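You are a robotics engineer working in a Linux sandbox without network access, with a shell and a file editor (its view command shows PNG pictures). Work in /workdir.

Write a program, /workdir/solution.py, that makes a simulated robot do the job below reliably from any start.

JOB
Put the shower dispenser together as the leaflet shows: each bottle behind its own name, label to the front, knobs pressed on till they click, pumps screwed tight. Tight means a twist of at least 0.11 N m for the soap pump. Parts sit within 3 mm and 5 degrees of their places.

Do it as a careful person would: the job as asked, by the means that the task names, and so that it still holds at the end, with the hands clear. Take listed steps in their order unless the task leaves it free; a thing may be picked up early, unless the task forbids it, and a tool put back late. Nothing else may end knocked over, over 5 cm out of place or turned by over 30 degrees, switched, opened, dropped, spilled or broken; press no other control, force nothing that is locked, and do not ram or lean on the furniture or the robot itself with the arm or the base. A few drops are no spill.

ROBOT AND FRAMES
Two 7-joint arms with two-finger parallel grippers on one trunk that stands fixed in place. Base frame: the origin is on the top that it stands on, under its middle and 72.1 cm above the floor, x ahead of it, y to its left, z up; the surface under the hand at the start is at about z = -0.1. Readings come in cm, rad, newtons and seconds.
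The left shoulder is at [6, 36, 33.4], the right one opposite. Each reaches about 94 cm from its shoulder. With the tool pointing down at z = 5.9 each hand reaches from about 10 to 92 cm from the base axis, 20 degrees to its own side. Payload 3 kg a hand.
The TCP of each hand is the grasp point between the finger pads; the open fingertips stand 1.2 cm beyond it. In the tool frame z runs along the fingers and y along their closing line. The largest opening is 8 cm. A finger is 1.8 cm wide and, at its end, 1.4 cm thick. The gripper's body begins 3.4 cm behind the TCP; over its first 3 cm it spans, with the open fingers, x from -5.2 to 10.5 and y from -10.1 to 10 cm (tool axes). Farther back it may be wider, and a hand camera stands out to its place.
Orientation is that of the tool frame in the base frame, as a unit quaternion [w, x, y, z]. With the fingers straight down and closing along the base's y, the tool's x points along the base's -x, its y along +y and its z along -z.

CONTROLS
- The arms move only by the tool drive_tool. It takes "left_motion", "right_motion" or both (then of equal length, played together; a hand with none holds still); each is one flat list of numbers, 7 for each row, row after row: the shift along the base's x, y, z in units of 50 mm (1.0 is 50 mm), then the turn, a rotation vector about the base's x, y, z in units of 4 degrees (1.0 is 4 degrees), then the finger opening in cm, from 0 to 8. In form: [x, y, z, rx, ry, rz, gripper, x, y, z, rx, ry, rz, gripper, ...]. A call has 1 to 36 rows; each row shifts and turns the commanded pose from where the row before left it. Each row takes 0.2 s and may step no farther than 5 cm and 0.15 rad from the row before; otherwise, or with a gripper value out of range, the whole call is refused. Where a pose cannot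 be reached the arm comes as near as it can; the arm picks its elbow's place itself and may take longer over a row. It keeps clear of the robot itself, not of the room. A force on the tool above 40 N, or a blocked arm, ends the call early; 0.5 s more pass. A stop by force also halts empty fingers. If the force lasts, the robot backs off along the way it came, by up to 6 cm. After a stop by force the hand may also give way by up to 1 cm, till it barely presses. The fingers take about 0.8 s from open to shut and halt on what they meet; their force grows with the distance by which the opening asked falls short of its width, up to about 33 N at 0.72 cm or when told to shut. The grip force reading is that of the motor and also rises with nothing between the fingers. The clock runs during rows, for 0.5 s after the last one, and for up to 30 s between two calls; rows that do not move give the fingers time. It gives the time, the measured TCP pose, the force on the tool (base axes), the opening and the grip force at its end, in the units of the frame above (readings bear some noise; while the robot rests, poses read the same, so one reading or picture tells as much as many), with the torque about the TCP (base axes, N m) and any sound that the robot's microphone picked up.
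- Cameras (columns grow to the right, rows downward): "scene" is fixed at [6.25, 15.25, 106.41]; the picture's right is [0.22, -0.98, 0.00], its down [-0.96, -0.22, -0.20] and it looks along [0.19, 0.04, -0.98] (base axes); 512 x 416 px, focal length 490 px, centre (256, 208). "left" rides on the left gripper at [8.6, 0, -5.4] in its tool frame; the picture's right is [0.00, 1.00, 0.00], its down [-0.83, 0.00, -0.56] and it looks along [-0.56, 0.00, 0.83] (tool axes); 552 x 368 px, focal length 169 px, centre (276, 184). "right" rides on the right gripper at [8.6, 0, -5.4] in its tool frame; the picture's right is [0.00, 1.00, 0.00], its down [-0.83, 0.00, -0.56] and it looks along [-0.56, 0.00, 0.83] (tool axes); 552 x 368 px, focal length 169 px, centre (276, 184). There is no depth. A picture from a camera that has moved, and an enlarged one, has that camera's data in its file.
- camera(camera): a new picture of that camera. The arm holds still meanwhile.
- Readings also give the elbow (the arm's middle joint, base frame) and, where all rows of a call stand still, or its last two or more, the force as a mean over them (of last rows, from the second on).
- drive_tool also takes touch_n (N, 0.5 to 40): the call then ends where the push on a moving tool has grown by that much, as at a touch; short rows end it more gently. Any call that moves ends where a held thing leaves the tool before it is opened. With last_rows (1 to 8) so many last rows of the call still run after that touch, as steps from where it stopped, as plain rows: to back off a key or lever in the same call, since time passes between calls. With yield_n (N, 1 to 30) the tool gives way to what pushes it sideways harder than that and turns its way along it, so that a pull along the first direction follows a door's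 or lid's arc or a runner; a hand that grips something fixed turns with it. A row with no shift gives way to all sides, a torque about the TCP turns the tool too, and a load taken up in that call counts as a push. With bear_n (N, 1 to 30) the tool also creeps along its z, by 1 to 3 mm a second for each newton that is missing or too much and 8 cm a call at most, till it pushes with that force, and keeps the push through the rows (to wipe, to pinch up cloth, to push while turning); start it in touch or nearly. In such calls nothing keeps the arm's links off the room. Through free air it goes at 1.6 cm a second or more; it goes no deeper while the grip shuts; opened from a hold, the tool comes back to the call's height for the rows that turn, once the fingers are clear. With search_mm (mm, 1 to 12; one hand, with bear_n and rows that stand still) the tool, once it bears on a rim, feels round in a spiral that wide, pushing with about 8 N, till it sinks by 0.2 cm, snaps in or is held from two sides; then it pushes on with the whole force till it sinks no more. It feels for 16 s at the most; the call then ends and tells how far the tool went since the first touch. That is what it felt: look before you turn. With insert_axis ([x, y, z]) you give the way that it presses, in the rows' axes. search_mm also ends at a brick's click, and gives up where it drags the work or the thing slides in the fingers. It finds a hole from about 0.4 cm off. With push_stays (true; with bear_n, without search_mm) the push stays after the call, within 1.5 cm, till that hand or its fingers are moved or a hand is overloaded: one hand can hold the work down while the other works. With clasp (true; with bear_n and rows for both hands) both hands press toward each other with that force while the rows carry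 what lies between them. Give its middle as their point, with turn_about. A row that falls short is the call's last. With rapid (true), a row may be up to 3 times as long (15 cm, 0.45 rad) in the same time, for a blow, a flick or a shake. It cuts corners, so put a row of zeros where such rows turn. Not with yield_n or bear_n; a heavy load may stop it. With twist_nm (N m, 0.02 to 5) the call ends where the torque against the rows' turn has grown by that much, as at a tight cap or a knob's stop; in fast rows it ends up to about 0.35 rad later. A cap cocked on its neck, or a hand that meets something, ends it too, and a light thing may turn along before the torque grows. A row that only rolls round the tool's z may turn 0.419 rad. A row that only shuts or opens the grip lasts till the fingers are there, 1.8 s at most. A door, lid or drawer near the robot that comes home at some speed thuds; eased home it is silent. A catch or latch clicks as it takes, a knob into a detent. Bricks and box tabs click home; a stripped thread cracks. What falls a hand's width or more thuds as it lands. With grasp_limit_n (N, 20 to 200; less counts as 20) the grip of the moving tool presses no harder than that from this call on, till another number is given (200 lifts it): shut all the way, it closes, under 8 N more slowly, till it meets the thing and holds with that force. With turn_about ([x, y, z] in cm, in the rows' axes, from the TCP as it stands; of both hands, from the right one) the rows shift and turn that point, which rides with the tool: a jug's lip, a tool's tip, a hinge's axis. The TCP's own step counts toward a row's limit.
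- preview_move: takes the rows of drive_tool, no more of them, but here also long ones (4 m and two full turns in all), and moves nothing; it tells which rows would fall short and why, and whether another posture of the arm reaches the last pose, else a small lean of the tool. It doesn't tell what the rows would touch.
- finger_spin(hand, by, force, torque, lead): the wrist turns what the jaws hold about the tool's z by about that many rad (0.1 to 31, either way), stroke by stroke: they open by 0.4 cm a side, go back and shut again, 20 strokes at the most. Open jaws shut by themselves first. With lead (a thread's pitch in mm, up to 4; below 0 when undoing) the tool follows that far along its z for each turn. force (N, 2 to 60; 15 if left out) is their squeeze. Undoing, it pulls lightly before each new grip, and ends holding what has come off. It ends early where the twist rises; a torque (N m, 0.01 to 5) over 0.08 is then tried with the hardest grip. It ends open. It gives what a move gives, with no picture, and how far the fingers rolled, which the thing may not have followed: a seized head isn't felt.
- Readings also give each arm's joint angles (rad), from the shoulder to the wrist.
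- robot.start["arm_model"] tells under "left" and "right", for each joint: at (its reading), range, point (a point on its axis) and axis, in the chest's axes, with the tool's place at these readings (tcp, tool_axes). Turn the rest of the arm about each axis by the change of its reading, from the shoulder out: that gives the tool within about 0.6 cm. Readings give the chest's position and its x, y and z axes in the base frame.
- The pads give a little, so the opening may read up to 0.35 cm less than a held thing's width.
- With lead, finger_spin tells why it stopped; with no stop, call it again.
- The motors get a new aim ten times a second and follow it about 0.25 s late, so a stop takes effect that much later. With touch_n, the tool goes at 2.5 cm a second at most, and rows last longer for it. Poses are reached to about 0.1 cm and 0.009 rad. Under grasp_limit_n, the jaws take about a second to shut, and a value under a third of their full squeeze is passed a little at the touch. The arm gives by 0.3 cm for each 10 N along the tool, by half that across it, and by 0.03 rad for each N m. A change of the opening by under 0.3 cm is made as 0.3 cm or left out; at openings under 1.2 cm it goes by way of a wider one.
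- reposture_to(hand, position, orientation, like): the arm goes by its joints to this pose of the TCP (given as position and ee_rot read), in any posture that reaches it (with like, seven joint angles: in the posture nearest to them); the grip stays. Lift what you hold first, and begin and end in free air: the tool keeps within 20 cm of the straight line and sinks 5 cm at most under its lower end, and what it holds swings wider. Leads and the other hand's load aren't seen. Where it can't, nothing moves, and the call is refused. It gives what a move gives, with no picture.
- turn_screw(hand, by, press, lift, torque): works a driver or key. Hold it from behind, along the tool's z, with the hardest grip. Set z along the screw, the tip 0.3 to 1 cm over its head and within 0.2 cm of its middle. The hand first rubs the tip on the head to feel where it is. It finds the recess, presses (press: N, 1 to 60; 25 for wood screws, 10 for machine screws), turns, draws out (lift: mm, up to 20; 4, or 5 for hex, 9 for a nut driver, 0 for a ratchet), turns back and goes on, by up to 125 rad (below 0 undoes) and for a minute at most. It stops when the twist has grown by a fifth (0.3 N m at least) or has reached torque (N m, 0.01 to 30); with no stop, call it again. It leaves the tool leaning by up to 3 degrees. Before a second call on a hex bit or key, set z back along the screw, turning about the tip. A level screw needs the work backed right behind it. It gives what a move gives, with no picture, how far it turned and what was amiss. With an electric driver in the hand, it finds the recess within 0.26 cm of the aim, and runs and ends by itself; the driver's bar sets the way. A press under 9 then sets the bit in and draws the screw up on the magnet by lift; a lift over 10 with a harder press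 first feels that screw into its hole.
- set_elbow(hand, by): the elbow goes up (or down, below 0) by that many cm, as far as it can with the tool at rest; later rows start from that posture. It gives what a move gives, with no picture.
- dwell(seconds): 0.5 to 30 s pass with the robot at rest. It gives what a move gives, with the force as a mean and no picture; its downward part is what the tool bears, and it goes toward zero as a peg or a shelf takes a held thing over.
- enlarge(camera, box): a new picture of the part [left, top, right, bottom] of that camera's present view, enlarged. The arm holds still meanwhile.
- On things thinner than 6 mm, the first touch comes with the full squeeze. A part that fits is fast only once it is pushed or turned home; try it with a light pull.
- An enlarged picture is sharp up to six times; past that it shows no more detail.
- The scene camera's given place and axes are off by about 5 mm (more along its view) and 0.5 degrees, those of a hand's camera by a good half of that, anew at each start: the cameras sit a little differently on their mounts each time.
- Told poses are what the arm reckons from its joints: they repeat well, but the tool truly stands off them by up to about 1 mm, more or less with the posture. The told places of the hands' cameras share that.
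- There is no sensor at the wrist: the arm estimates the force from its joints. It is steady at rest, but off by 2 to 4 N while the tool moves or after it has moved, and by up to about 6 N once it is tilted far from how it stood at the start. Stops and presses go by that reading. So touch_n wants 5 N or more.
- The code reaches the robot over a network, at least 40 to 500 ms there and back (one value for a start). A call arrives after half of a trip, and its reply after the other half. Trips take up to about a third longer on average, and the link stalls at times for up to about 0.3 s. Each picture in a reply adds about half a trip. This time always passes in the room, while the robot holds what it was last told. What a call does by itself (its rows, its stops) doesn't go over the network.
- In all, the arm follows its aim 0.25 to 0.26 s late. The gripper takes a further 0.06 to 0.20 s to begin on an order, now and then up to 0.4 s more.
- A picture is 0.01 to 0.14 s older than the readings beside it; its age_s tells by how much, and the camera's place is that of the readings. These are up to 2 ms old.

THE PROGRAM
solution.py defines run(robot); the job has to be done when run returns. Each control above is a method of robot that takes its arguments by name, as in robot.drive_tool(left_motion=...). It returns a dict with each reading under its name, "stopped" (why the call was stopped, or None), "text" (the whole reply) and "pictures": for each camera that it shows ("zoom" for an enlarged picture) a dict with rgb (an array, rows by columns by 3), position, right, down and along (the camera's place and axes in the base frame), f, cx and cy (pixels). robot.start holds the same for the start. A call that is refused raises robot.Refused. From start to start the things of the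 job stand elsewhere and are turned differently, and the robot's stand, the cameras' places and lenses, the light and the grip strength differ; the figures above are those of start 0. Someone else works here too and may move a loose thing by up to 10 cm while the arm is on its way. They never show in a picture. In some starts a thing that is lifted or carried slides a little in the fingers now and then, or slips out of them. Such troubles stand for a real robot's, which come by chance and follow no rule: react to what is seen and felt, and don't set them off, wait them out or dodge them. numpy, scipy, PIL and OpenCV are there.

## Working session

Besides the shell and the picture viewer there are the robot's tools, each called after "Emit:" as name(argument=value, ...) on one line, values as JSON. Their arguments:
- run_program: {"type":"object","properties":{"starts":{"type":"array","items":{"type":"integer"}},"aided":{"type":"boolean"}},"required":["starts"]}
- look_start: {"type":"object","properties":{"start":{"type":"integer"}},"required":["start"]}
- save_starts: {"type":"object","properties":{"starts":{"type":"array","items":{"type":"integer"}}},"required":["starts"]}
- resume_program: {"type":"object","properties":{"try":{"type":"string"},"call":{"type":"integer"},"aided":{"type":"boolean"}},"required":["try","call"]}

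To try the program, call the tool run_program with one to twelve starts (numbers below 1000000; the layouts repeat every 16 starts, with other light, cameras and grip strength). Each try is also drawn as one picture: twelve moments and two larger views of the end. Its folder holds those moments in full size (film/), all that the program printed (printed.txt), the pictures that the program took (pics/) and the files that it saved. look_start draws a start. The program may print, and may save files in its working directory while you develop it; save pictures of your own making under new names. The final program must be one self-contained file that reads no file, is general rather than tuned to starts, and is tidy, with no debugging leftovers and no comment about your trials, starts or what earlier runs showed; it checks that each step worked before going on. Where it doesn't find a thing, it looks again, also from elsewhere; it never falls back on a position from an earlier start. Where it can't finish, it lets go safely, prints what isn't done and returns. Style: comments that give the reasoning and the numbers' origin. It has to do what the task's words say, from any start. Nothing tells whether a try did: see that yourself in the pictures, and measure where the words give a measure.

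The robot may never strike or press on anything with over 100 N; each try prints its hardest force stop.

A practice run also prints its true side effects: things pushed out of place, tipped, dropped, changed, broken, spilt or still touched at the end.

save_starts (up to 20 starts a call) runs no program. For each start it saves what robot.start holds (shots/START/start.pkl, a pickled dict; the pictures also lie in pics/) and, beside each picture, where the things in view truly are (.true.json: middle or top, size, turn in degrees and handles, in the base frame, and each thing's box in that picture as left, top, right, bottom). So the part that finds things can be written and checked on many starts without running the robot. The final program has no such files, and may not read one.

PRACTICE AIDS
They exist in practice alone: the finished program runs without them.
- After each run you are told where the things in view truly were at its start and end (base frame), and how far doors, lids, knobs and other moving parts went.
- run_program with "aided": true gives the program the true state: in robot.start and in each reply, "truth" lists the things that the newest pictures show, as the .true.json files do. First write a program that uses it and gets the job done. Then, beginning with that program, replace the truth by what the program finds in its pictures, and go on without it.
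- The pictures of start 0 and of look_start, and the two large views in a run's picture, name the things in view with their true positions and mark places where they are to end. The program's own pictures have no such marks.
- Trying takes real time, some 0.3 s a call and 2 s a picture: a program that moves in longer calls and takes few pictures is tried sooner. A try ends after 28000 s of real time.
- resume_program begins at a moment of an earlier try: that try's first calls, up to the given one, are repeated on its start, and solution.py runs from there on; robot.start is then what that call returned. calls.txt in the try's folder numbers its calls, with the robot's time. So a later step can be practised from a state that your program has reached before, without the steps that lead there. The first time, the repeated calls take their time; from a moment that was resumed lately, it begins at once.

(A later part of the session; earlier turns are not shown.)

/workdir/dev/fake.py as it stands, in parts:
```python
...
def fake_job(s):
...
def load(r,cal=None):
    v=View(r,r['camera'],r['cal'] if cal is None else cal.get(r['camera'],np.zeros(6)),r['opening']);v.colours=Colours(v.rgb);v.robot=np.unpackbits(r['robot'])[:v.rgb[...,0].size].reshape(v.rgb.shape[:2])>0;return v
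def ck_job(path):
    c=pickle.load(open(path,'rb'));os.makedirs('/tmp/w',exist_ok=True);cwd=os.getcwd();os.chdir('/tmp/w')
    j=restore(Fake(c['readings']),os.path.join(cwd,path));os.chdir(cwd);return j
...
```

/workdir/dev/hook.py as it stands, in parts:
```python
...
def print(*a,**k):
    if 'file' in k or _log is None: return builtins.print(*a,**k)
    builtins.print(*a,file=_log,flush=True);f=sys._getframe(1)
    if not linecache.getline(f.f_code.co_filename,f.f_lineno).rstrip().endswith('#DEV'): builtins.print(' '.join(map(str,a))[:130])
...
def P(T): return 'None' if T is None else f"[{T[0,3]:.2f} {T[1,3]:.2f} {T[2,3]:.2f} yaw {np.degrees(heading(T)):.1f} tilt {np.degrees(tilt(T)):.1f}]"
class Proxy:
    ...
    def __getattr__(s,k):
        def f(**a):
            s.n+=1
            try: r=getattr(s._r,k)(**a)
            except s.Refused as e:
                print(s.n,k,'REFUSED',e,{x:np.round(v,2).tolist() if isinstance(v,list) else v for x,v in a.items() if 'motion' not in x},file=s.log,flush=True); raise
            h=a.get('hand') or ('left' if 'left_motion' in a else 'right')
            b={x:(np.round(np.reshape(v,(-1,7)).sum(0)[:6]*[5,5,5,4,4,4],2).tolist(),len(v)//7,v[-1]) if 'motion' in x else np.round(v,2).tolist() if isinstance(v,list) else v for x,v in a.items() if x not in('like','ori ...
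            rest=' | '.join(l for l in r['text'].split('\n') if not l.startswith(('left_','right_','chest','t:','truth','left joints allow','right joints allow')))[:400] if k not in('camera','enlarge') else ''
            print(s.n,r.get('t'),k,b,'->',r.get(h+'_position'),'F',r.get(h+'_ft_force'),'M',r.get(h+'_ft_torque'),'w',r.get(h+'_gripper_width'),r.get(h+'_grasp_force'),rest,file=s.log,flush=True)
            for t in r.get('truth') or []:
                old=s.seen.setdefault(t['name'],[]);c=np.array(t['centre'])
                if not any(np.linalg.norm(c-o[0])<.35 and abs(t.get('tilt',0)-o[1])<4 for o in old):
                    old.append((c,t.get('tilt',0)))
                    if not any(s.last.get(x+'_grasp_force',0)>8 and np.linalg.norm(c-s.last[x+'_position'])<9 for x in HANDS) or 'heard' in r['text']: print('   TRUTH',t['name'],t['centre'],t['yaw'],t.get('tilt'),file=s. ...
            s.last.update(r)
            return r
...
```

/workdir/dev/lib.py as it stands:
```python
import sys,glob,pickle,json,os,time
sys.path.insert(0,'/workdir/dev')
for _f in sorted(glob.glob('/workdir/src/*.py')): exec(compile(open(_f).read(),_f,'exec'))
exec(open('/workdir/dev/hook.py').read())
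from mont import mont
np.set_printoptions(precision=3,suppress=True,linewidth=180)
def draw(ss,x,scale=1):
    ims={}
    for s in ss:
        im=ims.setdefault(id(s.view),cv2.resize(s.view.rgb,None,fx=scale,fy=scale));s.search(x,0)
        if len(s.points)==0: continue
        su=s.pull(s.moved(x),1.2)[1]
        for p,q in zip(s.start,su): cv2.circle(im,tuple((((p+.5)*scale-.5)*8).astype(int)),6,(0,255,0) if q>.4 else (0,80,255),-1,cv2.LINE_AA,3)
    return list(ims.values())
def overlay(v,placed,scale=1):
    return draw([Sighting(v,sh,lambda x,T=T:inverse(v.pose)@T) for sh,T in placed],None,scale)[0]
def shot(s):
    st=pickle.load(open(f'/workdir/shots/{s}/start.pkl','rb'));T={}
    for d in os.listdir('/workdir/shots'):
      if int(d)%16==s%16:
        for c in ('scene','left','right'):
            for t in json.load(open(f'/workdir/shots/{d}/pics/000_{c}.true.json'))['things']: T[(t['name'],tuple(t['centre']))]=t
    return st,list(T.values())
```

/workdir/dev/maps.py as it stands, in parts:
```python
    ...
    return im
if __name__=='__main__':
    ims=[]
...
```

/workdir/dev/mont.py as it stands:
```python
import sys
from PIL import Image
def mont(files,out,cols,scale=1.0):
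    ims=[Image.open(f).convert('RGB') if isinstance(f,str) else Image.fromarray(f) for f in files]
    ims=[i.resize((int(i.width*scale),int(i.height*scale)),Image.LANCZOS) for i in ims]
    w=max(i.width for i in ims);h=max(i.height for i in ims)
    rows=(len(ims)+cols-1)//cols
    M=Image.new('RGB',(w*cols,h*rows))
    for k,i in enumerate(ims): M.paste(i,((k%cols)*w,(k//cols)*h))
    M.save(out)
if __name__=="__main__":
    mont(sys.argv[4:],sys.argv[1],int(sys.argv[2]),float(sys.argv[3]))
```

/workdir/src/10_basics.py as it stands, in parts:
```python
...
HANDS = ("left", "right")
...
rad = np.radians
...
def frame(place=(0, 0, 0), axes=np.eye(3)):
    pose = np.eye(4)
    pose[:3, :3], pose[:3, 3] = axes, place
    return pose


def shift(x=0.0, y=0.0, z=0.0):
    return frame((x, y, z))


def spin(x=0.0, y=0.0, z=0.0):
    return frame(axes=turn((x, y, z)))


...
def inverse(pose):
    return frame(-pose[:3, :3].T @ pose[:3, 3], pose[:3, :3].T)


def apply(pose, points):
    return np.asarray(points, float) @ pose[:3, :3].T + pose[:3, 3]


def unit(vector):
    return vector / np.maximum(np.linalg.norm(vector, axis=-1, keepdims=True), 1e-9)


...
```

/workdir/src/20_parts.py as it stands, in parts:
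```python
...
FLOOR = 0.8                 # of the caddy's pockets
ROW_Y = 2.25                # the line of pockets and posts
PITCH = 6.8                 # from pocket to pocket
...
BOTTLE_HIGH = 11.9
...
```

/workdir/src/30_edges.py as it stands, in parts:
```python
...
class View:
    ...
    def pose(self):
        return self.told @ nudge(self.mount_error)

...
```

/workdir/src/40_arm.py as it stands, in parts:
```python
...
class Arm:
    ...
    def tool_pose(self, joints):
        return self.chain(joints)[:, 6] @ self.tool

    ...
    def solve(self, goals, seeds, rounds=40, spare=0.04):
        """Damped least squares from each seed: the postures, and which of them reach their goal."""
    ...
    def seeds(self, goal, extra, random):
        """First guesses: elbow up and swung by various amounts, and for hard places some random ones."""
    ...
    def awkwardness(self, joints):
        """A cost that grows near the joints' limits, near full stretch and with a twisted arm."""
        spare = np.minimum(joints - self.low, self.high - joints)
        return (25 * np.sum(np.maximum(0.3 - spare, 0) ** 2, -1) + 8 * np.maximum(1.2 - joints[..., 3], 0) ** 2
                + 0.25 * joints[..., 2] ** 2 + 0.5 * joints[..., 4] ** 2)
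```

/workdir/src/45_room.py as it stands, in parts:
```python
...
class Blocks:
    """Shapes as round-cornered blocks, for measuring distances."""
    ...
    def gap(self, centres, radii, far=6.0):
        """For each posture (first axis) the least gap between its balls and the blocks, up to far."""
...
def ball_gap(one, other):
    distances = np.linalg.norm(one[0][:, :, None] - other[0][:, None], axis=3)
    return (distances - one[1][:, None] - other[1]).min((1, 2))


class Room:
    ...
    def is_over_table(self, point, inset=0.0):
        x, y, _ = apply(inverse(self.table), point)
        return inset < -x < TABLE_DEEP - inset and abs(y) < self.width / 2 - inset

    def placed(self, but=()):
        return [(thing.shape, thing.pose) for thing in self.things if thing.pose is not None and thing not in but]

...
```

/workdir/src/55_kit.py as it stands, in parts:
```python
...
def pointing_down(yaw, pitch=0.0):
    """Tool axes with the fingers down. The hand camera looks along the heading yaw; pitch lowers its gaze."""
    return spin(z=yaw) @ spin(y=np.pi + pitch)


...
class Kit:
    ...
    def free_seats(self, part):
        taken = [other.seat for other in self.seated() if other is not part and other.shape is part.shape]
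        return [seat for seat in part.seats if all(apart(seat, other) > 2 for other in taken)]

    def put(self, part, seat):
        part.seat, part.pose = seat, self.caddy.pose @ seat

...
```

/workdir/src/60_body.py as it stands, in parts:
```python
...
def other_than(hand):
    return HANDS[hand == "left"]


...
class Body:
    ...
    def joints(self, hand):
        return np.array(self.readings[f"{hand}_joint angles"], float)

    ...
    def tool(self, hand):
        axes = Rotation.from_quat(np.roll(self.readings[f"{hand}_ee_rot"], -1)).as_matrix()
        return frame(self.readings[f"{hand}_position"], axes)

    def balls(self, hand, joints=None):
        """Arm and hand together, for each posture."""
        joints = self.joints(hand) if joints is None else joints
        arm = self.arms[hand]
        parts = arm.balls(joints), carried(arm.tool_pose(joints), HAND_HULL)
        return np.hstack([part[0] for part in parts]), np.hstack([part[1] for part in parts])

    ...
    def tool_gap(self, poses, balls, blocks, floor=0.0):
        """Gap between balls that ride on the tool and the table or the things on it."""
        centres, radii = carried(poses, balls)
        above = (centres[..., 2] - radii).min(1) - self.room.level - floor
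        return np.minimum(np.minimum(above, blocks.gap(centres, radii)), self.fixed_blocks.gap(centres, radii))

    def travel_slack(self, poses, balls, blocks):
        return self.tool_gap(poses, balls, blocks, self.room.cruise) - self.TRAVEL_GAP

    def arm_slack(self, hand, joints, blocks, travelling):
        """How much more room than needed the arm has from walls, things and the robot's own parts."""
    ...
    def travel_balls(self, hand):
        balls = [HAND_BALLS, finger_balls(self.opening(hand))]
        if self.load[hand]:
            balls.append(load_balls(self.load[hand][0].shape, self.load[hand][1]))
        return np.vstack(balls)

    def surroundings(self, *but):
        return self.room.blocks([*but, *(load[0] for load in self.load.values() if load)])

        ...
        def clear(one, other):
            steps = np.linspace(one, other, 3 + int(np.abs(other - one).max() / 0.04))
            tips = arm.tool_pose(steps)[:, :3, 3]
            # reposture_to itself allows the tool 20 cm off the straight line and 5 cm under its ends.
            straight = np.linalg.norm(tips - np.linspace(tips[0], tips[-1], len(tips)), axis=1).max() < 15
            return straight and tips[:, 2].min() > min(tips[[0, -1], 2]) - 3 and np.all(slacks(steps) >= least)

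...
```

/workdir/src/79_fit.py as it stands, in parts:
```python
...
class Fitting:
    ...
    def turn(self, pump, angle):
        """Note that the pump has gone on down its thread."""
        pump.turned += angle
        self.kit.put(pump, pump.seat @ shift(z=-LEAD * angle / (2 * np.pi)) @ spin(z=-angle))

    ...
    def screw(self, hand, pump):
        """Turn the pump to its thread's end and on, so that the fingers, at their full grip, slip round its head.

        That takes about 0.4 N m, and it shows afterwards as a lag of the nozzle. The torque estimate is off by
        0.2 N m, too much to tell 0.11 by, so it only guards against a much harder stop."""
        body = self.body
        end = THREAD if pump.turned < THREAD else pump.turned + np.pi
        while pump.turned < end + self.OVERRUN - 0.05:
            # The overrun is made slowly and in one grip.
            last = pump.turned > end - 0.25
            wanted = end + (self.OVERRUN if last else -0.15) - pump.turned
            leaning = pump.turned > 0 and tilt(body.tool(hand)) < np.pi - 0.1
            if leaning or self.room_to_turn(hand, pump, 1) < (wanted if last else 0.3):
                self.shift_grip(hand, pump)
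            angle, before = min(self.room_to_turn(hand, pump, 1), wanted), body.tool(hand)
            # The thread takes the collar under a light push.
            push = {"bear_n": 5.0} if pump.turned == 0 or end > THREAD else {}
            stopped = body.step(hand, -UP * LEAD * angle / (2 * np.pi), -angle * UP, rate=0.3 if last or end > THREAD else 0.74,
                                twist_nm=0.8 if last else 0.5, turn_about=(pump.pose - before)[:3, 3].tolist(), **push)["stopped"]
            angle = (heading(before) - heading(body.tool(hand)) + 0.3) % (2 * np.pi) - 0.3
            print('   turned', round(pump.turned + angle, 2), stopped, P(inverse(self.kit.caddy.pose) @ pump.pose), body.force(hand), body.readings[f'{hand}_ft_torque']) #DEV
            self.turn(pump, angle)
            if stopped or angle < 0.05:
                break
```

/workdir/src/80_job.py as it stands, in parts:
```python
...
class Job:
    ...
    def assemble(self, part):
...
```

View /tmp/maps.png

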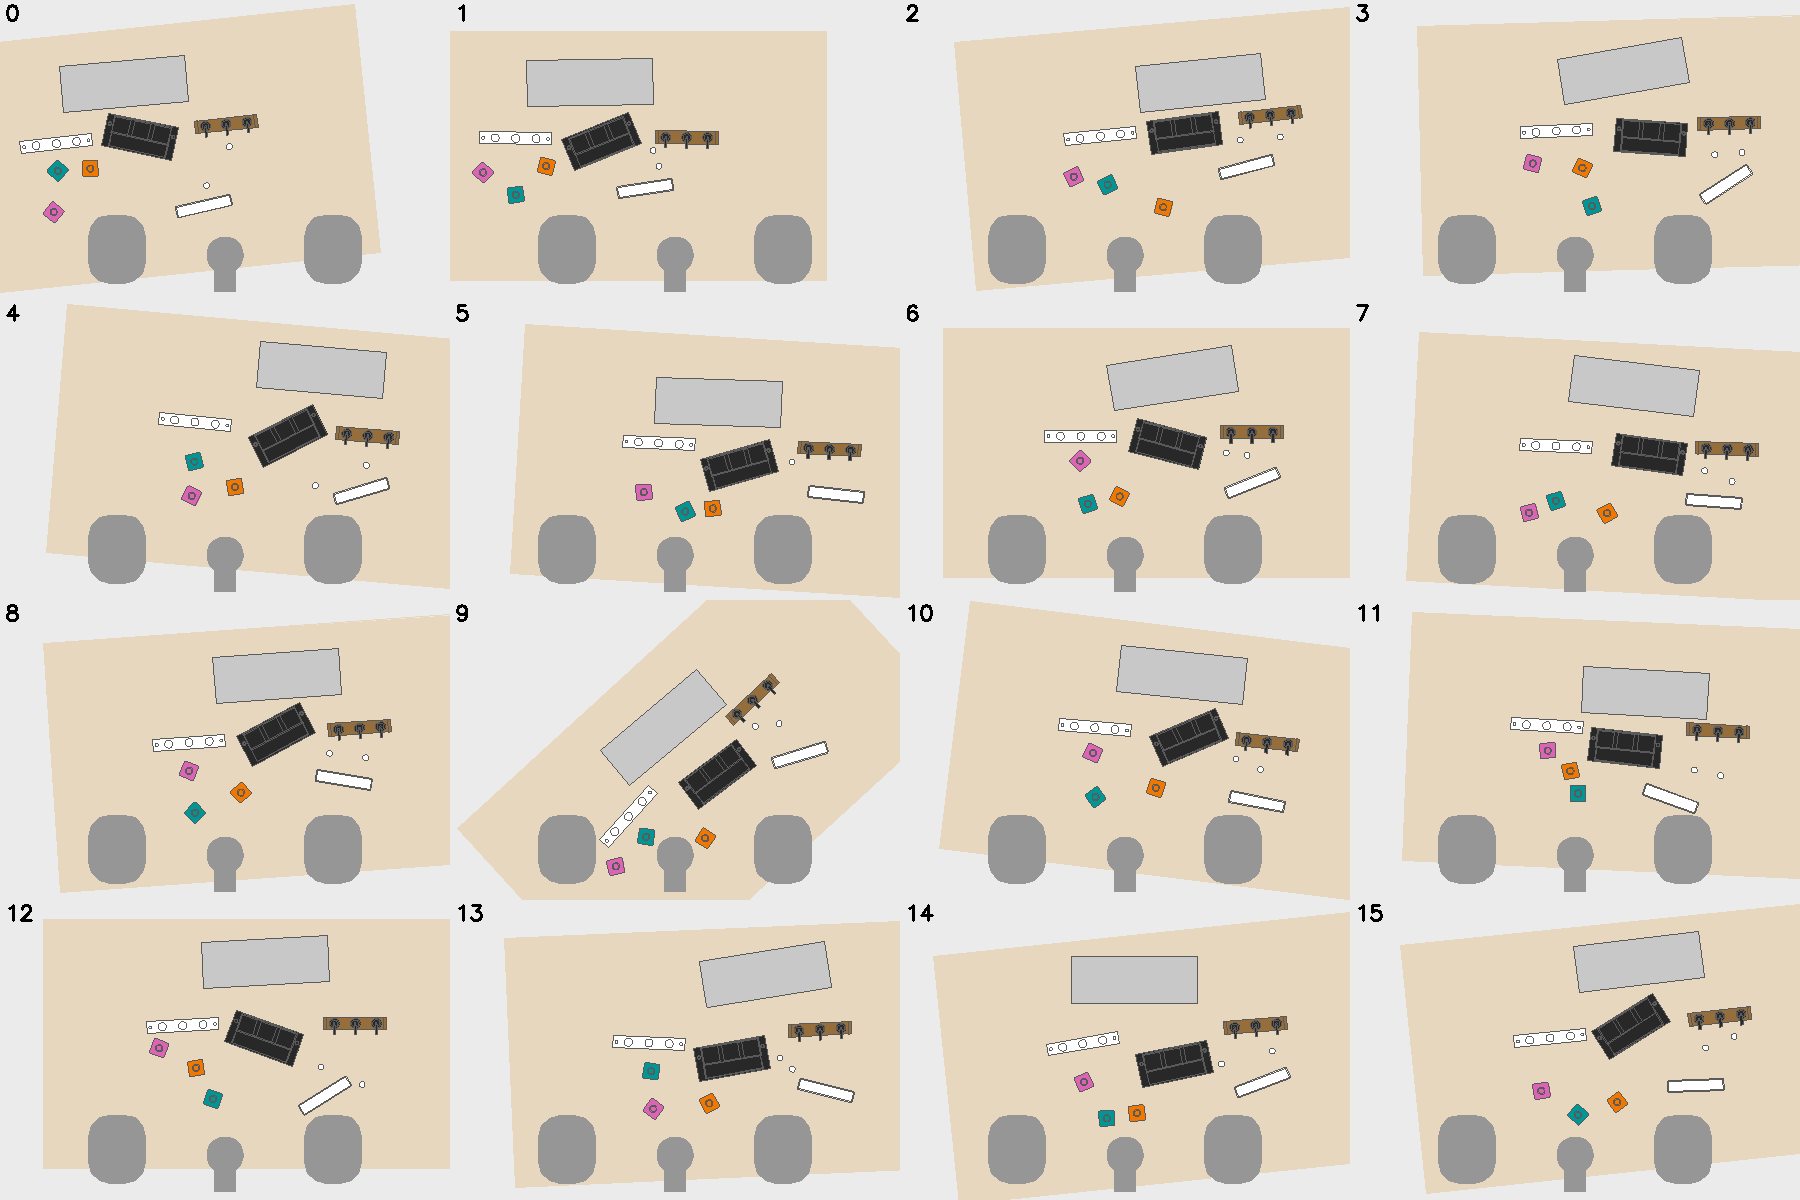

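```bash
cd /workdir && for s in 5 7 4 6 10; do echo == $s; grep -v '^find\|label\|^cal\|^names' runs/027_start$s/log.txt | tail -n +14 | cut -c1-200 | head -50; done
```

```text
== 5
checkpoint 0 call 34
RELAY
take drip dish right 2.64 [0.00 1.85 1.80 yaw -0.0 tilt 145.6] [-0.67  0.27 -0.36  2.85  0.73  0.69 -0.09]
   legs 2 drift [ 0.04  0.   -0.03 -0.    0.01  0.   -0.01]
   width 0.2
   grip [-0.2  -0.1   0.19] [ 0.99 -0.21  0.43] 0.82
   legs 2 drift [ 0.04 -0.   -0.04 -0.    0.03  0.01 -0.02] [-0.84  0.69  0.26  1.92  0.26  1.04  0.5 ]
   grip [-0.19 -0.02  0.22] [ 0.19 -0.35  0.18] 0.81
   lowered [-0.05 -0.03 0.25 yaw -0.1 tilt 0.4] [ 2.7 -1.2  1.9] True
RELAY
take drip dish right 0.1 [0.00 1.85 1.80 yaw -0.0 tilt 180.0] [-0.47  0.54 -0.    2.27  0.    0.33  0.81]
   legs 2 drift [ 0.01 -0.   -0.    0.    0.    0.   -0.  ]
   width 0.2
   grip [-0.05 -0.03  0.03] [ 0.1   0.64 -0.02] 0.73
drip dish: the drip dish slipped out of the fingers
TROUBLE at call 78
checkpoint t78 call 78
RELAY
take drip dish right 0.3 [0.00 1.85 1.80 yaw 180.0 tilt 180.0] [-0.48  0.56 -0.    2.24  0.    0.34 -2.86]
   legs 2 drift [-0.    0.    0.   -0.   -0.01  0.    0.01]
   width 0.2
   grip [-0.02  0.06  0.  ] [-0.09  0.47  0.18] 0.76
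   legs 2 drift [-0.01 -0.    0.01  0.   -0.02 -0.    0.02] [-0.47  0.5  -0.    2.28  0.02  0.37 -2.35]
   grip [-0.01 -0.04  0.02] [0.19 0.15 0.03] 0.75
   lowered [-0.02 0.02 0.00 yaw -0.1 tilt 0.5] [1.6 0.9 0.7] True
RELAY
take drip dish right 0.04 [0.00 1.85 1.80 yaw 180.0 tilt 180.0] [-0.47  0.54 -0.    2.27  0.    0.33 -2.33]
   legs 2 drift [ 0.    0.    0.    0.   -0.01 -0.    0.01]
   width 0.2
   grip [-0.03  0.01 -0.03] [0.36 0.24 0.04] 0.74
   legs 2 drift [-0.    0.    0.   -0.   -0.01  0.01  0.02] [-0.45  0.49 -0.01  2.29  0.03  0.37 -1.82]
   grip [ 0.01 -0.02  0.05] [0.13 0.15 0.05] 0.77
   lowered [-0.02 -0.07 -0.02 yaw 0.1 tilt 0.4] [ 0.  -1.   2.1] True
RELAY
take drip dish right 0.32 [0.00 1.85 1.80 yaw -0.0 tilt 180.0] [-0.46  0.54 -0.    2.28  0.    0.32  1.35]
   legs 2 drift [ 0.03 -0.   -0.03  0.    0.03 -0.   -0.02]
   width 0.2
drip dish: the drip dish slipped out of the fingers
TROUBLE at call 151
checkpoint t151 call 151
RELAY
take drip dish right 0.1 [0.00 1.85 1.80 yaw -0.0 tilt 180.0] [-0.45  0.54 -0.    2.28  0.    0.32  1.33]
   legs 2 drift [-0. -0.  0.  0.  0. -0. -0.]
   width 0.2
   grip [-0.01  0.03  0.02] [-0.4   0.56 -0.38] 0.74
   legs 2 drift [ 0.05  0.   -0.04  0.    0.06  0.   -0.05] [-1.32  0.31 -0.07  2.67  0.08  0.15  0.87]
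   grip [ 0.   -0.01 -0.02] [-0.16 -0.29  0.01] 0.76
   lowered [-0.05 -0.08 0.03 yaw 0.1 tilt 0.2] [-0.2  0.6  1.3] True
RELAY
take drip dish right 0.32 [0.00 -1.85 1.80 yaw 180.0 tilt 180.0] [-1.37  0.41  0.    2.56  0.    0.16 -2.18]
== 7
checkpoint 0 call 49
RELAY
take drip dish right 3.87 [-3.50 -1.85 1.80 yaw 180.0 tilt 171.4] [-1.2   0.38 -0.08  2.87 -1.95 -0.09 -0.84]
take drip dish right 4.03 [-7.00 -1.85 1.80 yaw -0.0 tilt 145.6] [-0.98  0.28 -0.05  2.85  0.61  0.62 -0.01]
   legs 2 drift [ 0.06  0.   -0.06 -0.    0.01  0.01 -0.01]
drip dish: stopped in row 4 (right hand): the force on the tool changed by as much as was asked; the commanded pose now lies on the row's line, as far along as the tool got
TROUBLE at call 61
checkpoint t61 call 61
RELAY
take drip dish right 4.1 [-3.50 -1.85 1.80 yaw -0.0 tilt 171.4] [-1.07  0.34  0.5   2.91  1.84 -0.03 -0.79]
   legs 3 drift [ 0.2  -0.06 -0.22 -0.09  0.37  0.08 -0.39]
drip dish: the drip dish is not where it was
TROUBLE at call 73
checkpoint t73 call 73
RELAY
take drip dish right 3.78 [-3.50 -1.85 1.80 yaw -0.0 tilt 171.4] [-1.63  0.5   0.92  2.92  1.56 -0.28 -0.67]
   legs 3 drift [ 0.18 -0.09 -0.2  -0.08  0.35  0.1  -0.37]
drip dish: the drip dish is not where it was
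TROUBLE at call 84
checkpoint t84 call 84
take drip dish right 5.75 [-3.50 -1.85 1.80 yaw 180.0 tilt 154.2] [-0.8   0.24 -0.12  2.92  0.79  0.46 -3.22]
   legs 2 drift [ 0.03  0.   -0.03 -0.   -0.    0.01  0.  ]
drip dish: the drip dish is not where it was
TROUBLE at call 96
checkpoint t96 call 96
RELAY
take drip dish right 4.21 [-7.00 -1.85 1.80 yaw -0.0 tilt 154.2] [-0.41  0.28 -0.45  2.9   0.93  0.54 -0.18]
   legs 2 drift [ 0.02  0.   -0.02 -0.01 -0.01  0.01  0.  ]
   width 0.22
   grip [ 0.11 -0.03  0.01] [-0.21  0.23  0.31] 0.71
   legs 2 drift [ 0.02 -0.   -0.02  0.    0.02 -0.   -0.01] [-1.06  0.54 -0.05  2.15 -0.21  0.86 -0.28]
   grip [-0.1   0.   -0.04] [ 0.01 -0.26 -0.32] 0.81
   lowered [-0.07 0.05 -0.03 yaw 0.2 tilt 0.3] [0.7 0.4 5.1] True
RELAY
take drip dish right 0.1 [0.00 1.85 1.80 yaw -0.0 tilt 180.0] [-1.32  0.44 -0.    2.56  0.    0.15 -0.66]
   legs 2 drift [ 0.01  0.   -0.01 -0.    0.01  0.   -0.01]
   width 0.22
   grip [-0.01 -0.04  0.05] [ 0.07  0.46 -0.42] 0.76
   legs 2 drift [-0.01  0.    0.01 -0.    0.01  0.01 -0.  ] [-1.3   0.36 -0.02  2.61  0.06  0.16 -0.18]
   grip [ 0.01 -0.03  0.01] [-0.02 -0.3   0.06] 0.77
   lowered [0.05 0.01 -0.05 yaw 0.3 tilt 0.3] [0.3 0.3 0.7] True
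RELAY
take drip dish right 0.31 [0.00 -1.85 1.80 yaw 180.0 tilt 180.0] [-1.24  0.42 -0.    2.6   0.    0.12 -3.2 ]
   legs 2 drift [ 0.03  0.   -0.02 -0.    0.03  0.   -0.02]
   width 0.22
   grip [ 0.   -0.06  0.04] [ 0.32  0.44 -0.62] 0.79
   legs 2 drift [-0.01 -0.    0.   -0.   -0.01  0.01  0.02] [-1.21  0.37 -0.03  2.58  0.04  0.2  -2.7 ]
   grip [-0.01 -0.    0.02] [-0.01 -0.04  0.22] 0.79
   lowered [-0.08 -0.01 -0.06 yaw 0.0 tilt 0.2] [ 1.1 -1.   1.1] True
RELAY
== 4
checkpoint 0 call 36
take drip dish right 5.23 [0.00 -1.85 1.80 yaw 180.0 tilt 180.0] [-0.92  0.3   0.09  2.87 -2.34  0.04 -0.37]
   legs 4 drift [ 0.16  0.02 -0.09 -0.05 -0.21 -0.04  0.29]
   width 0.2
   grip [ 0.09 -0.03  0.01] [0.63 3.24 0.16] 0.55
   no way no clear way for the right arm
   no way no clear way for the right arm
   no way no clear way for the right arm
   no way no clear way for the right arm
   no way no clear way for the right arm
   no way no clear way for the right arm
   no way no clear way for the right arm
   no way no clear way for the right arm
   no way no clear way for the right arm
drip dish: the drip dish cannot be brought to its place as it is held
TROUBLE at call 56
checkpoint t56 call 56
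   no way no clear way for the right arm
   no way no clear way for the right arm
   no way no clear way for the right arm
   no way no clear way for the right arm
   no way no clear way for the right arm
   no way no clear way for the right arm
   no way no clear way for the right arm
   no way no clear way for the right arm
   no way no clear way for the right arm
drip dish: the drip dish cannot be brought to its place as it is held
TROUBLE at call 56
checkpoint t56 call 56
   no way no clear way for the right arm
   no way no clear way for the right arm
   no way no clear way for the right arm
   no way no clear way for the right arm
   no way no clear way for the right arm
   no way no clear way for the right arm
   no way no clear way for the right arm
   no way no clear way for the right arm
   no way no clear way for the right arm
drip dish: the drip dish cannot be brought to its place as it is held
TROUBLE at call 56
checkpoint t56 call 56
   no way no clear way for the right arm
   no way no clear way for the right arm
   no way no clear way for the right arm
   no way no clear way for the right arm
   no way no clear way for the right arm
   no way no clear way for the right arm
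   no way no clear way for the right arm
   no way no clear way for the right arm
   no way no clear way for the right arm
== 6
checkpoint 0 call 38
take drip dish left 2.21 [0.00 -1.85 1.80 yaw 180.0 tilt 171.4] [ 1.09  1.26  0.42  0.97 -0.54  0.85 -2.79]
   preview left hand would fall short: row 4, 5, 6, 7, 8, 9, 10, 11, 12, 20, 21, 22, 23, 24 (row 4: the arm would meet the other arm; short by 2.6 cm and 0.122 rad; another posture of the arm reaches 
take drip dish left 2.72 [0.00 -1.85 1.80 yaw -0.0 tilt 171.4] [ 1.09  1.26  0.42  0.97 -0.54  0.85  0.35]
   preview left hand would fall short: row 4 (row 4: the arm would meet the other arm; short by 3.2 cm and 0.035 rad; another posture of the arm reaches the last pose)
take drip dish left 2.89 [3.50 -1.85 1.80 yaw 180.0 tilt 180.0] [ 1.15  1.17  0.29  1.06 -0.33  0.95 -2.86]
   preview left hand would fall short: row 8 (row 8: the arm would meet the robot's body; short by 0.5 cm and 0.017 rad; another posture of the arm reaches the last pose)
take drip dish left 3.1 [0.00 -1.85 1.80 yaw 180.0 tilt 162.8] [ 1.2   1.15  0.18  1.18 -0.35  0.54 -2.8 ]
   preview left hand would fall short: row 4 (row 4: the arm would meet the other arm; short by 2.0 cm and 0.035 rad; another posture of the arm reaches the last pose)
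take drip dish right 4.09 [0.00 -1.85 1.80 yaw -0.0 tilt 180.0] [ 0.18  0.31 -0.1   2.86  2.24  0.04 -0.97]
   legs 3 drift [-0.21  0.03  0.14 -0.06  0.21 -0.05 -0.28]
   width 0.21
   grip [-0.01 -0.03  0.05] [-0.02  0.88 -0.37] 0.74
   no way no clear way for the right arm
   no way no clear way for the right arm
   no way no clear way for the right arm
   no way no clear way for the right arm
   no way no clear way for the right arm
   no way no clear way for the right arm
   no way no clear way for the right arm
   no way no clear way for the right arm
   no way no clear way for the right arm
drip dish: the drip dish cannot be brought to its place as it is held
TROUBLE at call 69
checkpoint t69 call 69
   no way no clear way for the right arm
   no way no clear way for the right arm
   no way no clear way for the right arm
   no way no clear way for the right arm
   no way no clear way for the right arm
   no way no clear way for the right arm
   no way no clear way for the right arm
   no way no clear way for the right arm
   no way no clear way for the right arm
drip dish: the drip dish cannot be brought to its place as it is held
TROUBLE at call 69
checkpoint t69 call 69
   no way no clear way for the right arm
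   no way no clear way for the right arm
   no way no clear way for the right arm
   no way no clear way for the right arm
   no way no clear way for the right arm
   no way no clear way for the right arm
   no way no clear way for the right arm
   no way no clear way for the right arm
   no way no clear way for the right arm
drip dish: the drip dish cannot be brought to its place as it is held
TROUBLE at call 69
checkpoint t69 call 69
   no way no clear way for the right arm
== 10
checkpoint 0 call 37
RELAY
take drip dish right 4.66 [-7.00 -1.85 1.80 yaw 180.0 tilt 171.4] [-1.31  0.38 -0.07  2.87 -1.97 -0.09 -0.8 ]
   legs 3 drift [ 0.04  0.   -0.04 -0.    0.01 -0.01 -0.  ]
drip dish: the drip dish is not where it was
TROUBLE at call 46
checkpoint t46 call 46
take drip dish left 5.4 [0.00 -1.85 1.80 yaw 180.0 tilt 171.4] [ 1.06  1.32  0.51  0.91 -0.55  0.88 -3.39]
   preview left hand would fall short: row 7, 8, 9, 10, 11, 12, 13, 14, 15, 16, 24 (row 7: the arm would meet the other arm; short by 1.0 cm and 0.07 rad; another posture of the arm reaches the last p
take drip dish right 6.97 [-7.00 -1.85 1.80 yaw 180.0 tilt 180.0] [-1.15  0.34  0.14  2.84 -2.18  0.06 -0.22]
   legs 2 drift [-0.05  0.01  0.04  0.   -0.01  0.01 -0.  ]
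   width 0.23
drip dish: the drip dish slipped out of the fingers
TROUBLE at call 71
checkpoint t71 call 71
take drip dish left 5.16 [0.00 -1.85 1.80 yaw -0.0 tilt 162.8] [ 1.26  1.27  0.11  0.95  0.1   0.69 -0.67]
   preview left hand would fall short: row 6, 7, 8, 9, 10, 11, 12 (row 6: the arm would meet the robot's body; short by 1.1 cm and 0.017 rad; another posture of the arm reaches the last pose)
take drip dish right 6.43 [-3.50 -1.85 1.80 yaw -0.0 tilt 180.0] [ 0.22  0.35 -0.37  2.89  2.11  0.14 -0.37]
   legs 4 drift [-0.54  0.02  0.43 -0.08  0.25 -0.12 -0.37]
   width 0.23
   grip [ 0.09 -0.01 -0.01] [0.82 0.01 0.32] 0.81
   no way no clear way for the right arm
   no way no clear way for the right arm
   no way no clear way for the right arm
   no way no clear way for the right arm
   no way no clear way for the right arm
   no way no clear way for the right arm
   no way no clear way for the right arm
   no way no clear way for the right arm
   no way no clear way for the right arm
drip dish: the drip dish cannot be brought to its place as it is held
TROUBLE at call 104
checkpoint t104 call 104
   no way no clear way for the right arm
   no way no clear way for the right arm
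   no way no clear way for the right arm
   no way no clear way for the right arm
   no way no clear way for the right arm
   no way no clear way for the right arm
   no way no clear way for the right arm
   no way no clear way for the right arm
   no way no clear way for the right arm
drip dish: the drip dish cannot be brought to its place as it is held
TROUBLE at call 104
checkpoint t104 call 104
   no way no clear way for the right arm
   no way no clear way for the right arm
   no way no clear way for the right arm
   no way no clear way for the right arm
   no way no clear way for the right arm
```

```bash
cd /workdir && cat > dev/t8.py <<'EOF'
from fake import *
j=ck_job('../runs/027_start4/ck_t56.pkl');a=j.body.arms['right'];print(a.low,a.high)
for z in (2,6,12,18,25):
    row=[]
    for r in range(14,42,2):
        g=shift(6+r,-36,z)@pointing_down(0.)
        q,ok=a.solve(g,a.seeds(g,0,j.body.random)[:1]);row.append(f"{r}:{a.awkwardness(q[0]):.1f}" if ok[0] else f"{r}:-")
    print(z,' '.join(row))
for f in ('4/ck_t56','6/ck_t69','10/ck_t104'):
    j=ck_job(f'../runs/027_start{f}.pkl');b=j.body;print(f,b.joints('right'),P(b.tool('right')),b.joints('left'))
    q=b.joints('right');print(b.arm_slack('right',q[None],b.surroundings(),True),b.travel_slack(a.tool_pose(q),b.travel_balls('right'),b.surroundings()))
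EOF
cd dev && python t8.py
```

```text
[-2.862 -1.728 -2.862  0.105 -2.862 -0.576 -3.648] [2.862 1.728 2.862 3.037 2.862 3.124 2.077]
2 14:4.9 16:4.2 18:5.1 20:- 22:- 24:2.5 26:2.1 28:1.8 30:1.3 32:0.7 34:0.3 36:0.1 38:0.0 40:0.0
6 14:6.7 16:4.7 18:4.1 20:3.6 22:3.1 24:- 26:2.9 28:2.3 30:1.8 32:1.1 34:0.6 36:0.2 38:0.0 40:0.0
12 14:- 16:- 18:- 20:- 22:- 24:- 26:- 28:2.9 30:2.2 32:1.4 34:0.8 36:0.3 38:0.1 40:0.0
18 14:- 16:- 18:- 20:- 22:- 24:- 26:- 28:2.5 30:1.9 32:1.2 34:0.7 36:0.3 38:0.0 40:0.0
25 14:- 16:- 18:- 20:- 22:- 24:2.5 26:2.0 28:1.6 30:1.0 32:0.5 34:0.2 36:0.0 38:0.0 40:0.0
4/ck_t56 [-0.782 -0.436 -0.346  2.855 -2.737 -0.445 -0.869] [24.33 -53.23 21.32 yaw -35.7 tilt 155.6] [ 0.339 -0.749  0.005  2.363  0.003  1.529 -0.009]
[3.5] [0.74]
6/ck_t69 [-0.199 -0.489 -0.031  2.855  2.485 -0.26  -1.613] [33.23 -50.78 23.08 yaw 108.1 tilt 146.6] [ 0.339 -0.754  0.007  2.368  0.005  1.525 -0.007]
[3.5] [2.135]
10/ck_t104 [-0.363 -0.55  -0.757  2.922  2.222 -0.436 -0.661] [11.61 -61.77 17.62 yaw 21.5 tilt 160.5] [ 0.438 -0.087 -0.087  2.15  -0.009  1.079  0.009]
[2.07] [0.821]
```

```bash
cd /workdir && cat > dev/kin.py <<'EOF'
# offline kinematic run of the whole job (no vision): python kin.py [-v] [-m seed] layouts...
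from fake import *
import traceback
class Kin:
    class Refused(Exception): pass
    def __init__(s,j): s.j=j;s.start=j.robot.start;s.n=0;s.q={h:j.body.joints(h) for h in HANDS};s.w={h:8. for h in HANDS};s.swings=0
    def reply(s,stopped=None):
        s.n+=1;r=dict(text='heard: snap',stopped=stopped)
        for h in HANDS:
            T=s.j.body.arms[h].tool_pose(s.q[h])[0]
            r.update({h+'_joint angles':s.q[h],h+'_position':T[:3,3],h+'_ee_rot':np.roll(Rotation.from_matrix(T[:3,:3]).as_quat(),1),h+'_gripper_width':s.w[h],h+'_ft_torque':0})
        return r
    def dwell(s,**k): return s.reply()
    def reposture_to(s,hand,like,**k): s.q[hand]=np.array(like);s.swings+=1;return s.reply()
    def track(s,k):
        h='left' if 'left_motion' in k else 'right';a=s.j.body.arms[h];q=s.q[h];T=a.tool_pose(q)[0];bad=False
        about=apply(inverse(T),T[:3,3]+k.get('turn_about',np.zeros(3)))
        for r in np.reshape(k[h+'_motion'],(-1,7)):
            if np.any(r[:6]):
                p=apply(T,about)+5*r[:3];R=turn(rad(4*r[3:6]))@T[:3,:3];T=frame(p-R@about,R)
                qq,ok=a.solve(T,[q],spare=.005);q=qq[0];bad|=not ok[0]
        return h,q,T,r[6],bad
    def preview_move(s,**k): return dict(text='fall short' if s.track(k)[4] else 'ok')
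    def drive_tool(s,**k):
        h,s.q[h],T,w,bad=s.track(k)
        if w>0: s.w[h]=w
        elif not s.j.body.load[h]: s.w[h]-=s.j.handling.GAPE if s.w[h]>s.j.handling.GAPE else 0
        return s.reply()
def kin_job(s,move=0):
    j=fake_job(s);k=j.kit;rng=np.random.default_rng([s,move]);j.room.cruise=BOTTLE_HIGH;j.room.bar_rest=k.bar.pose
    for t in k.parts:
        if t.pose is None: t.pose=shift(*apply(k.rack.pose,(rng.uniform(-6,6),-8,0))[:2],j.room.level)
    for i,t in zip(rng.permutation(3),k.bottles): t.seats=[shift((i-1)*PITCH,ROW_Y,FLOOR)];t.clues[0]=1
    for p in k.pumps: p.bearers=[k.rack]
    if move:
        for t in [k.caddy,k.dish,*k.bottles,*k.knobs]:
            for _ in range(20):
                T=shift(*(rng.uniform(3,10)*unit(rng.normal(size=2))))@t.pose@spin(z=rng.normal(0,.2) if t in(k.caddy,k.dish) else rng.uniform(0,7))
                pts=apply(T,t.shape.points)
                if Blocks(j.room.placed([t])+j.body.fixed).gap(pts[None],np.zeros(len(pts)))[0]>2.5 and j.room.is_over_table(T[:3,3],6): t.pose=T;break
    j.robot=j.body.robot=Kin(j);j.body.readings.update(j.robot.reply())
    S=j.survey;none=lambda *a,**k:None
    j.eyes.wide=j.eyes.close=S.find=S.measure_caddy=j.handling.measure_grip=none
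    S.review=lambda *a:[];S.nozzle_lag=lambda *a:.5;S.is_in_seat=lambda *a:True
    return j
import lib
def quiet(verbose):
    out=[]
    def pr(*a,**k):
        out.append(' '.join(map(str,a)))
        if verbose: builtins.print(*a)
    lib.print=pr;lib.show=lib.checkpoint=lib.dump=lambda *a,**k:None
    return out
def brief(out):
    r=[]
    for l in out:
        w=l.split()
        if l.startswith('take'): i=[k for k,x in enumerate(w) if x in HANDS][0];r.append(w[i][0]+w[i+1][:3])
        elif l.startswith('   no way'): r.append('n')
        elif l.startswith('   preview'): r.append('p')
        elif ': ' in l and not l.startswith(' '): r.append('!'+l.split(': ',1)[1][-28:])
    return ' '.join(r)[:230]
if __name__=='__main__':
    args=sys.argv[1:];out=quiet('-v' in args);move=0
    if '-v' in args: args.remove('-v')
    if args[0]=='-m': move=int(args[1]);args=args[2:]
    for s in map(int,args):
        j=kin_job(s,move);t0=time.time();res=[];ok='OK'
        for t in j.kit.parts:
            out.clear()
            try: j.assemble(t)
            except Trouble as e:
                ok='FAIL';j.body.load={h:None for h in HANDS};j.kit.put(t,j.kit.free_seats(t)[0]);out.insert(0,'x: FAILED')
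            res.append(t.name[:2]+' '+brief(out))
        builtins.print(s,ok,' | '.join(res),f'[{j.robot.n} calls {j.robot.swings} swings {time.time()-t0:.0f}s]',flush=True)
EOF
cd dev && export OMP_NUM_THREADS=1 OPENBLAS_NUM_THREADS=1 && (timeout 500 python kin.py 0 2 > /tmp/a.txt 2>&1 & timeout 500 python kin.py 13 4 > /tmp/b.txt 2>&1; wait; cat /tmp/a.txt /tmp/b.txt)
```

```text
0 OK dr r1.1 | sh l1.4 | co l3.1 | bo l2.0 | lo l0.5 | kn r0.2 | kn r2.0 | pu r0.1 | pu r0.1 | pu l0.3 !has no room to turn the pump l0.4 !has no room to turn the pump l0.7 !has no room to turn the pump l0.7 [311 calls 53 swings 20s]
2 OK dr l1.6 | sh r0.2 | co r0.1 | bo l0.3 | lo l0.2 | kn l2.5 | kn r1.7 | pu r0.1 | pu r0.2 | pu r0.2 [291 calls 41 swings 14s]
13 OK dr r2.6 l0.7 | sh l0.5 | co r1.2 | bo l0.1 | lo l0.2 | kn l1.2 | kn l1.0 | pu r0.8 | pu r1.3 | pu r1.6 [316 calls 46 swings 31s]
4 OK dr r5.2 | sh r0.1 | co r0.1 | bo l0.2 | lo l0.2 | kn l0.3 | kn r2.6 | pu r0.8 | pu r0.5 | pu r0.2 [295 calls 43 swings 19s]
```

```bash
cd /workdir/dev; cat > t9.py <<'EOF'
from kin import *
out=quiet(False);j=kin_job(0)
for t in j.kit.parts[:-1]: j.assemble(t)
out=quiet(True);b=j.body;fs=b.free_steps
def free_steps(hand,poses,blocks,balls):
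    n=fs(hand,poses,blocks,balls);arm=b.arms[hand];q=[b.joints(hand)]
    for p in poses[:n+1]:
        r,g=arm.solve(p,q[-1:]);q.append(r[0])
    q=np.array(q)
    print('FS',n,len(poses),g if poses else '',q[0],q[-1],b.arm_slack(hand,q[[0,-1]],blocks,False),b.tool_gap(arm.tool_pose(q[[0,-1]]),balls,blocks),ball_gap(b.balls(hand,q[[0,-1]]),b.balls(other_than(hand))))
    return n
b.free_steps=free_steps
j.assemble(j.kit.parts[-1])
EOF
python t9.py | cut -c1-230 | head -30
```

```text
take pump left 0.36 [0.00 0.00 4.00 yaw -90.0 tilt 180.0] [ 0.848  0.396  0.     2.116 -0.     0.63   0.953]
   legs 2 drift [-0. -0.  0.  0. -0. -0.  0.]
   width 2.3
   legs 2 drift [-0.002 -0.     0.002  0.     0.001 -0.    -0.001] [ 0.041 -0.437  0.     2.736  0.     0.842 -0.169]
   lowered [0.00 -0.01 0.00 yaw -0.0 tilt 0.0] [0. 0. 0.] False
   lowered [0.00 -0.01 -0.50 yaw -0.0 tilt 0.0] [0. 0. 0.] False
FS 20 20 [ True] [ 0.039 -0.129  0.002  2.821  0.001  0.45  -0.169] [ 0.234 -0.131 -0.207  2.82  -0.062  0.45  -2.125] [4.5 4.5] [3.    4.007] [23.908 24.824]
FS 20 20 [ True] [ 0.039 -0.129  0.002  2.821  0.001  0.45  -0.169] [ 0.234 -0.131 -0.207  2.82  -0.062  0.45  -2.125] [4.5 4.5] [3.    4.007] [23.908 24.824]
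   turned 2.0 None [-6.81 2.25 10.90 yaw -114.6 tilt 0.0] [0. 0. 0.] 0
FS 23 40 [False] [ 0.233 -0.128 -0.205  2.821 -0.06   0.447 -2.126] [ 1.436 -1.688 -1.524  2.687 -1.587  1.708 -3.608] [4.5 4.5] [3.918 4.362] [24.788 33.083]
FS 23 40 [False] [ 0.233 -0.128 -0.205  2.821 -0.06   0.447 -2.126] [ 1.436 -1.688 -1.524  2.687 -1.587  1.708 -3.608] [4.5 4.5] [3.918 4.362] [24.788 33.083]
   turned 4.3 None [-6.80 2.25 10.79 yaw 113.6 tilt 0.0] [0. 0. 0.] 0
FS 0 55 [False] [ 1.383 -0.918 -1.527  2.712 -1.226  1.003 -3.643] [ 1.436 -1.688 -1.527  2.687 -1.59   1.706 -3.608] [4.5 4.5] [4.22  4.274] [32.985 33.082]
FS 0 0  [ 1.348 -1.024 -1.444  2.706 -1.212  1.131 -3.643] [ 1.348 -1.024 -1.444  2.706 -1.212  1.131 -3.643] [4.5 4.5] [6. 6.] [32.919 32.919]
pump: the hand has no room to turn the pump
TROUBLE at call 266
take pump left 0.42 [0.00 0.00 4.00 yaw 90.0 tilt 180.0] [ 0.041 -0.139  0.     2.82   0.     0.46  -1.327]
   legs 2 drift [ 0. -0. -0.  0. -0. -0.  0.]
   width 2.3
FS 32 32 [ True] [ 0.041 -0.139  0.     2.82   0.     0.46  -1.327] [ 1.413 -1.51  -1.52   2.688 -1.498  1.539 -3.608] [4.5 4.5] [4.273 4.802] [23.944 33.041]
FS 32 32 [ True] [ 0.041 -0.139  0.     2.82   0.     0.46  -1.327] [ 1.413 -1.51  -1.52   2.688 -1.498  1.539 -3.608] [4.5 4.5] [4.273 4.802] [23.944 33.041]
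   turned 7.5 None [-6.80 2.25 11.14 yaw -69.7 tilt 0.0] [0. 0. 0.] 0
FS 0 55 [False] [ 1.396 -1.188 -1.525  2.697 -1.36   1.247 -3.643] [ 1.46  -1.688 -1.511  2.686 -1.584  1.73  -3.608] [4.5 4.5] [4.686 4.35 ] [33.008 33.127]
FS 0 0  [ 1.383 -1.283 -1.45   2.69  -1.335  1.364 -3.643] [ 1.383 -1.283 -1.45   2.69  -1.335  1.364 -3.643] [4.5 4.5] [6. 6.] [32.985 32.985]
pump: the hand has no room to turn the pump
TROUBLE at call 279
take pump left 0.72 [0.00 0.00 4.00 yaw 90.0 tilt 180.0] [ 0.041 -0.134  0.     2.821  0.     0.455  1.756]
   legs 2 drift [ 0. -0. -0.  0. -0. -0.  0.]
   width 2.3
FS 1 1 [ True] [ 0.041 -0.134  0.     2.821  0.     0.455  1.756] [ 0.051 -0.134 -0.011  2.821 -0.003  0.455  1.659] [4.5 4.5] [4.687 4.612] [23.932 23.979]
```

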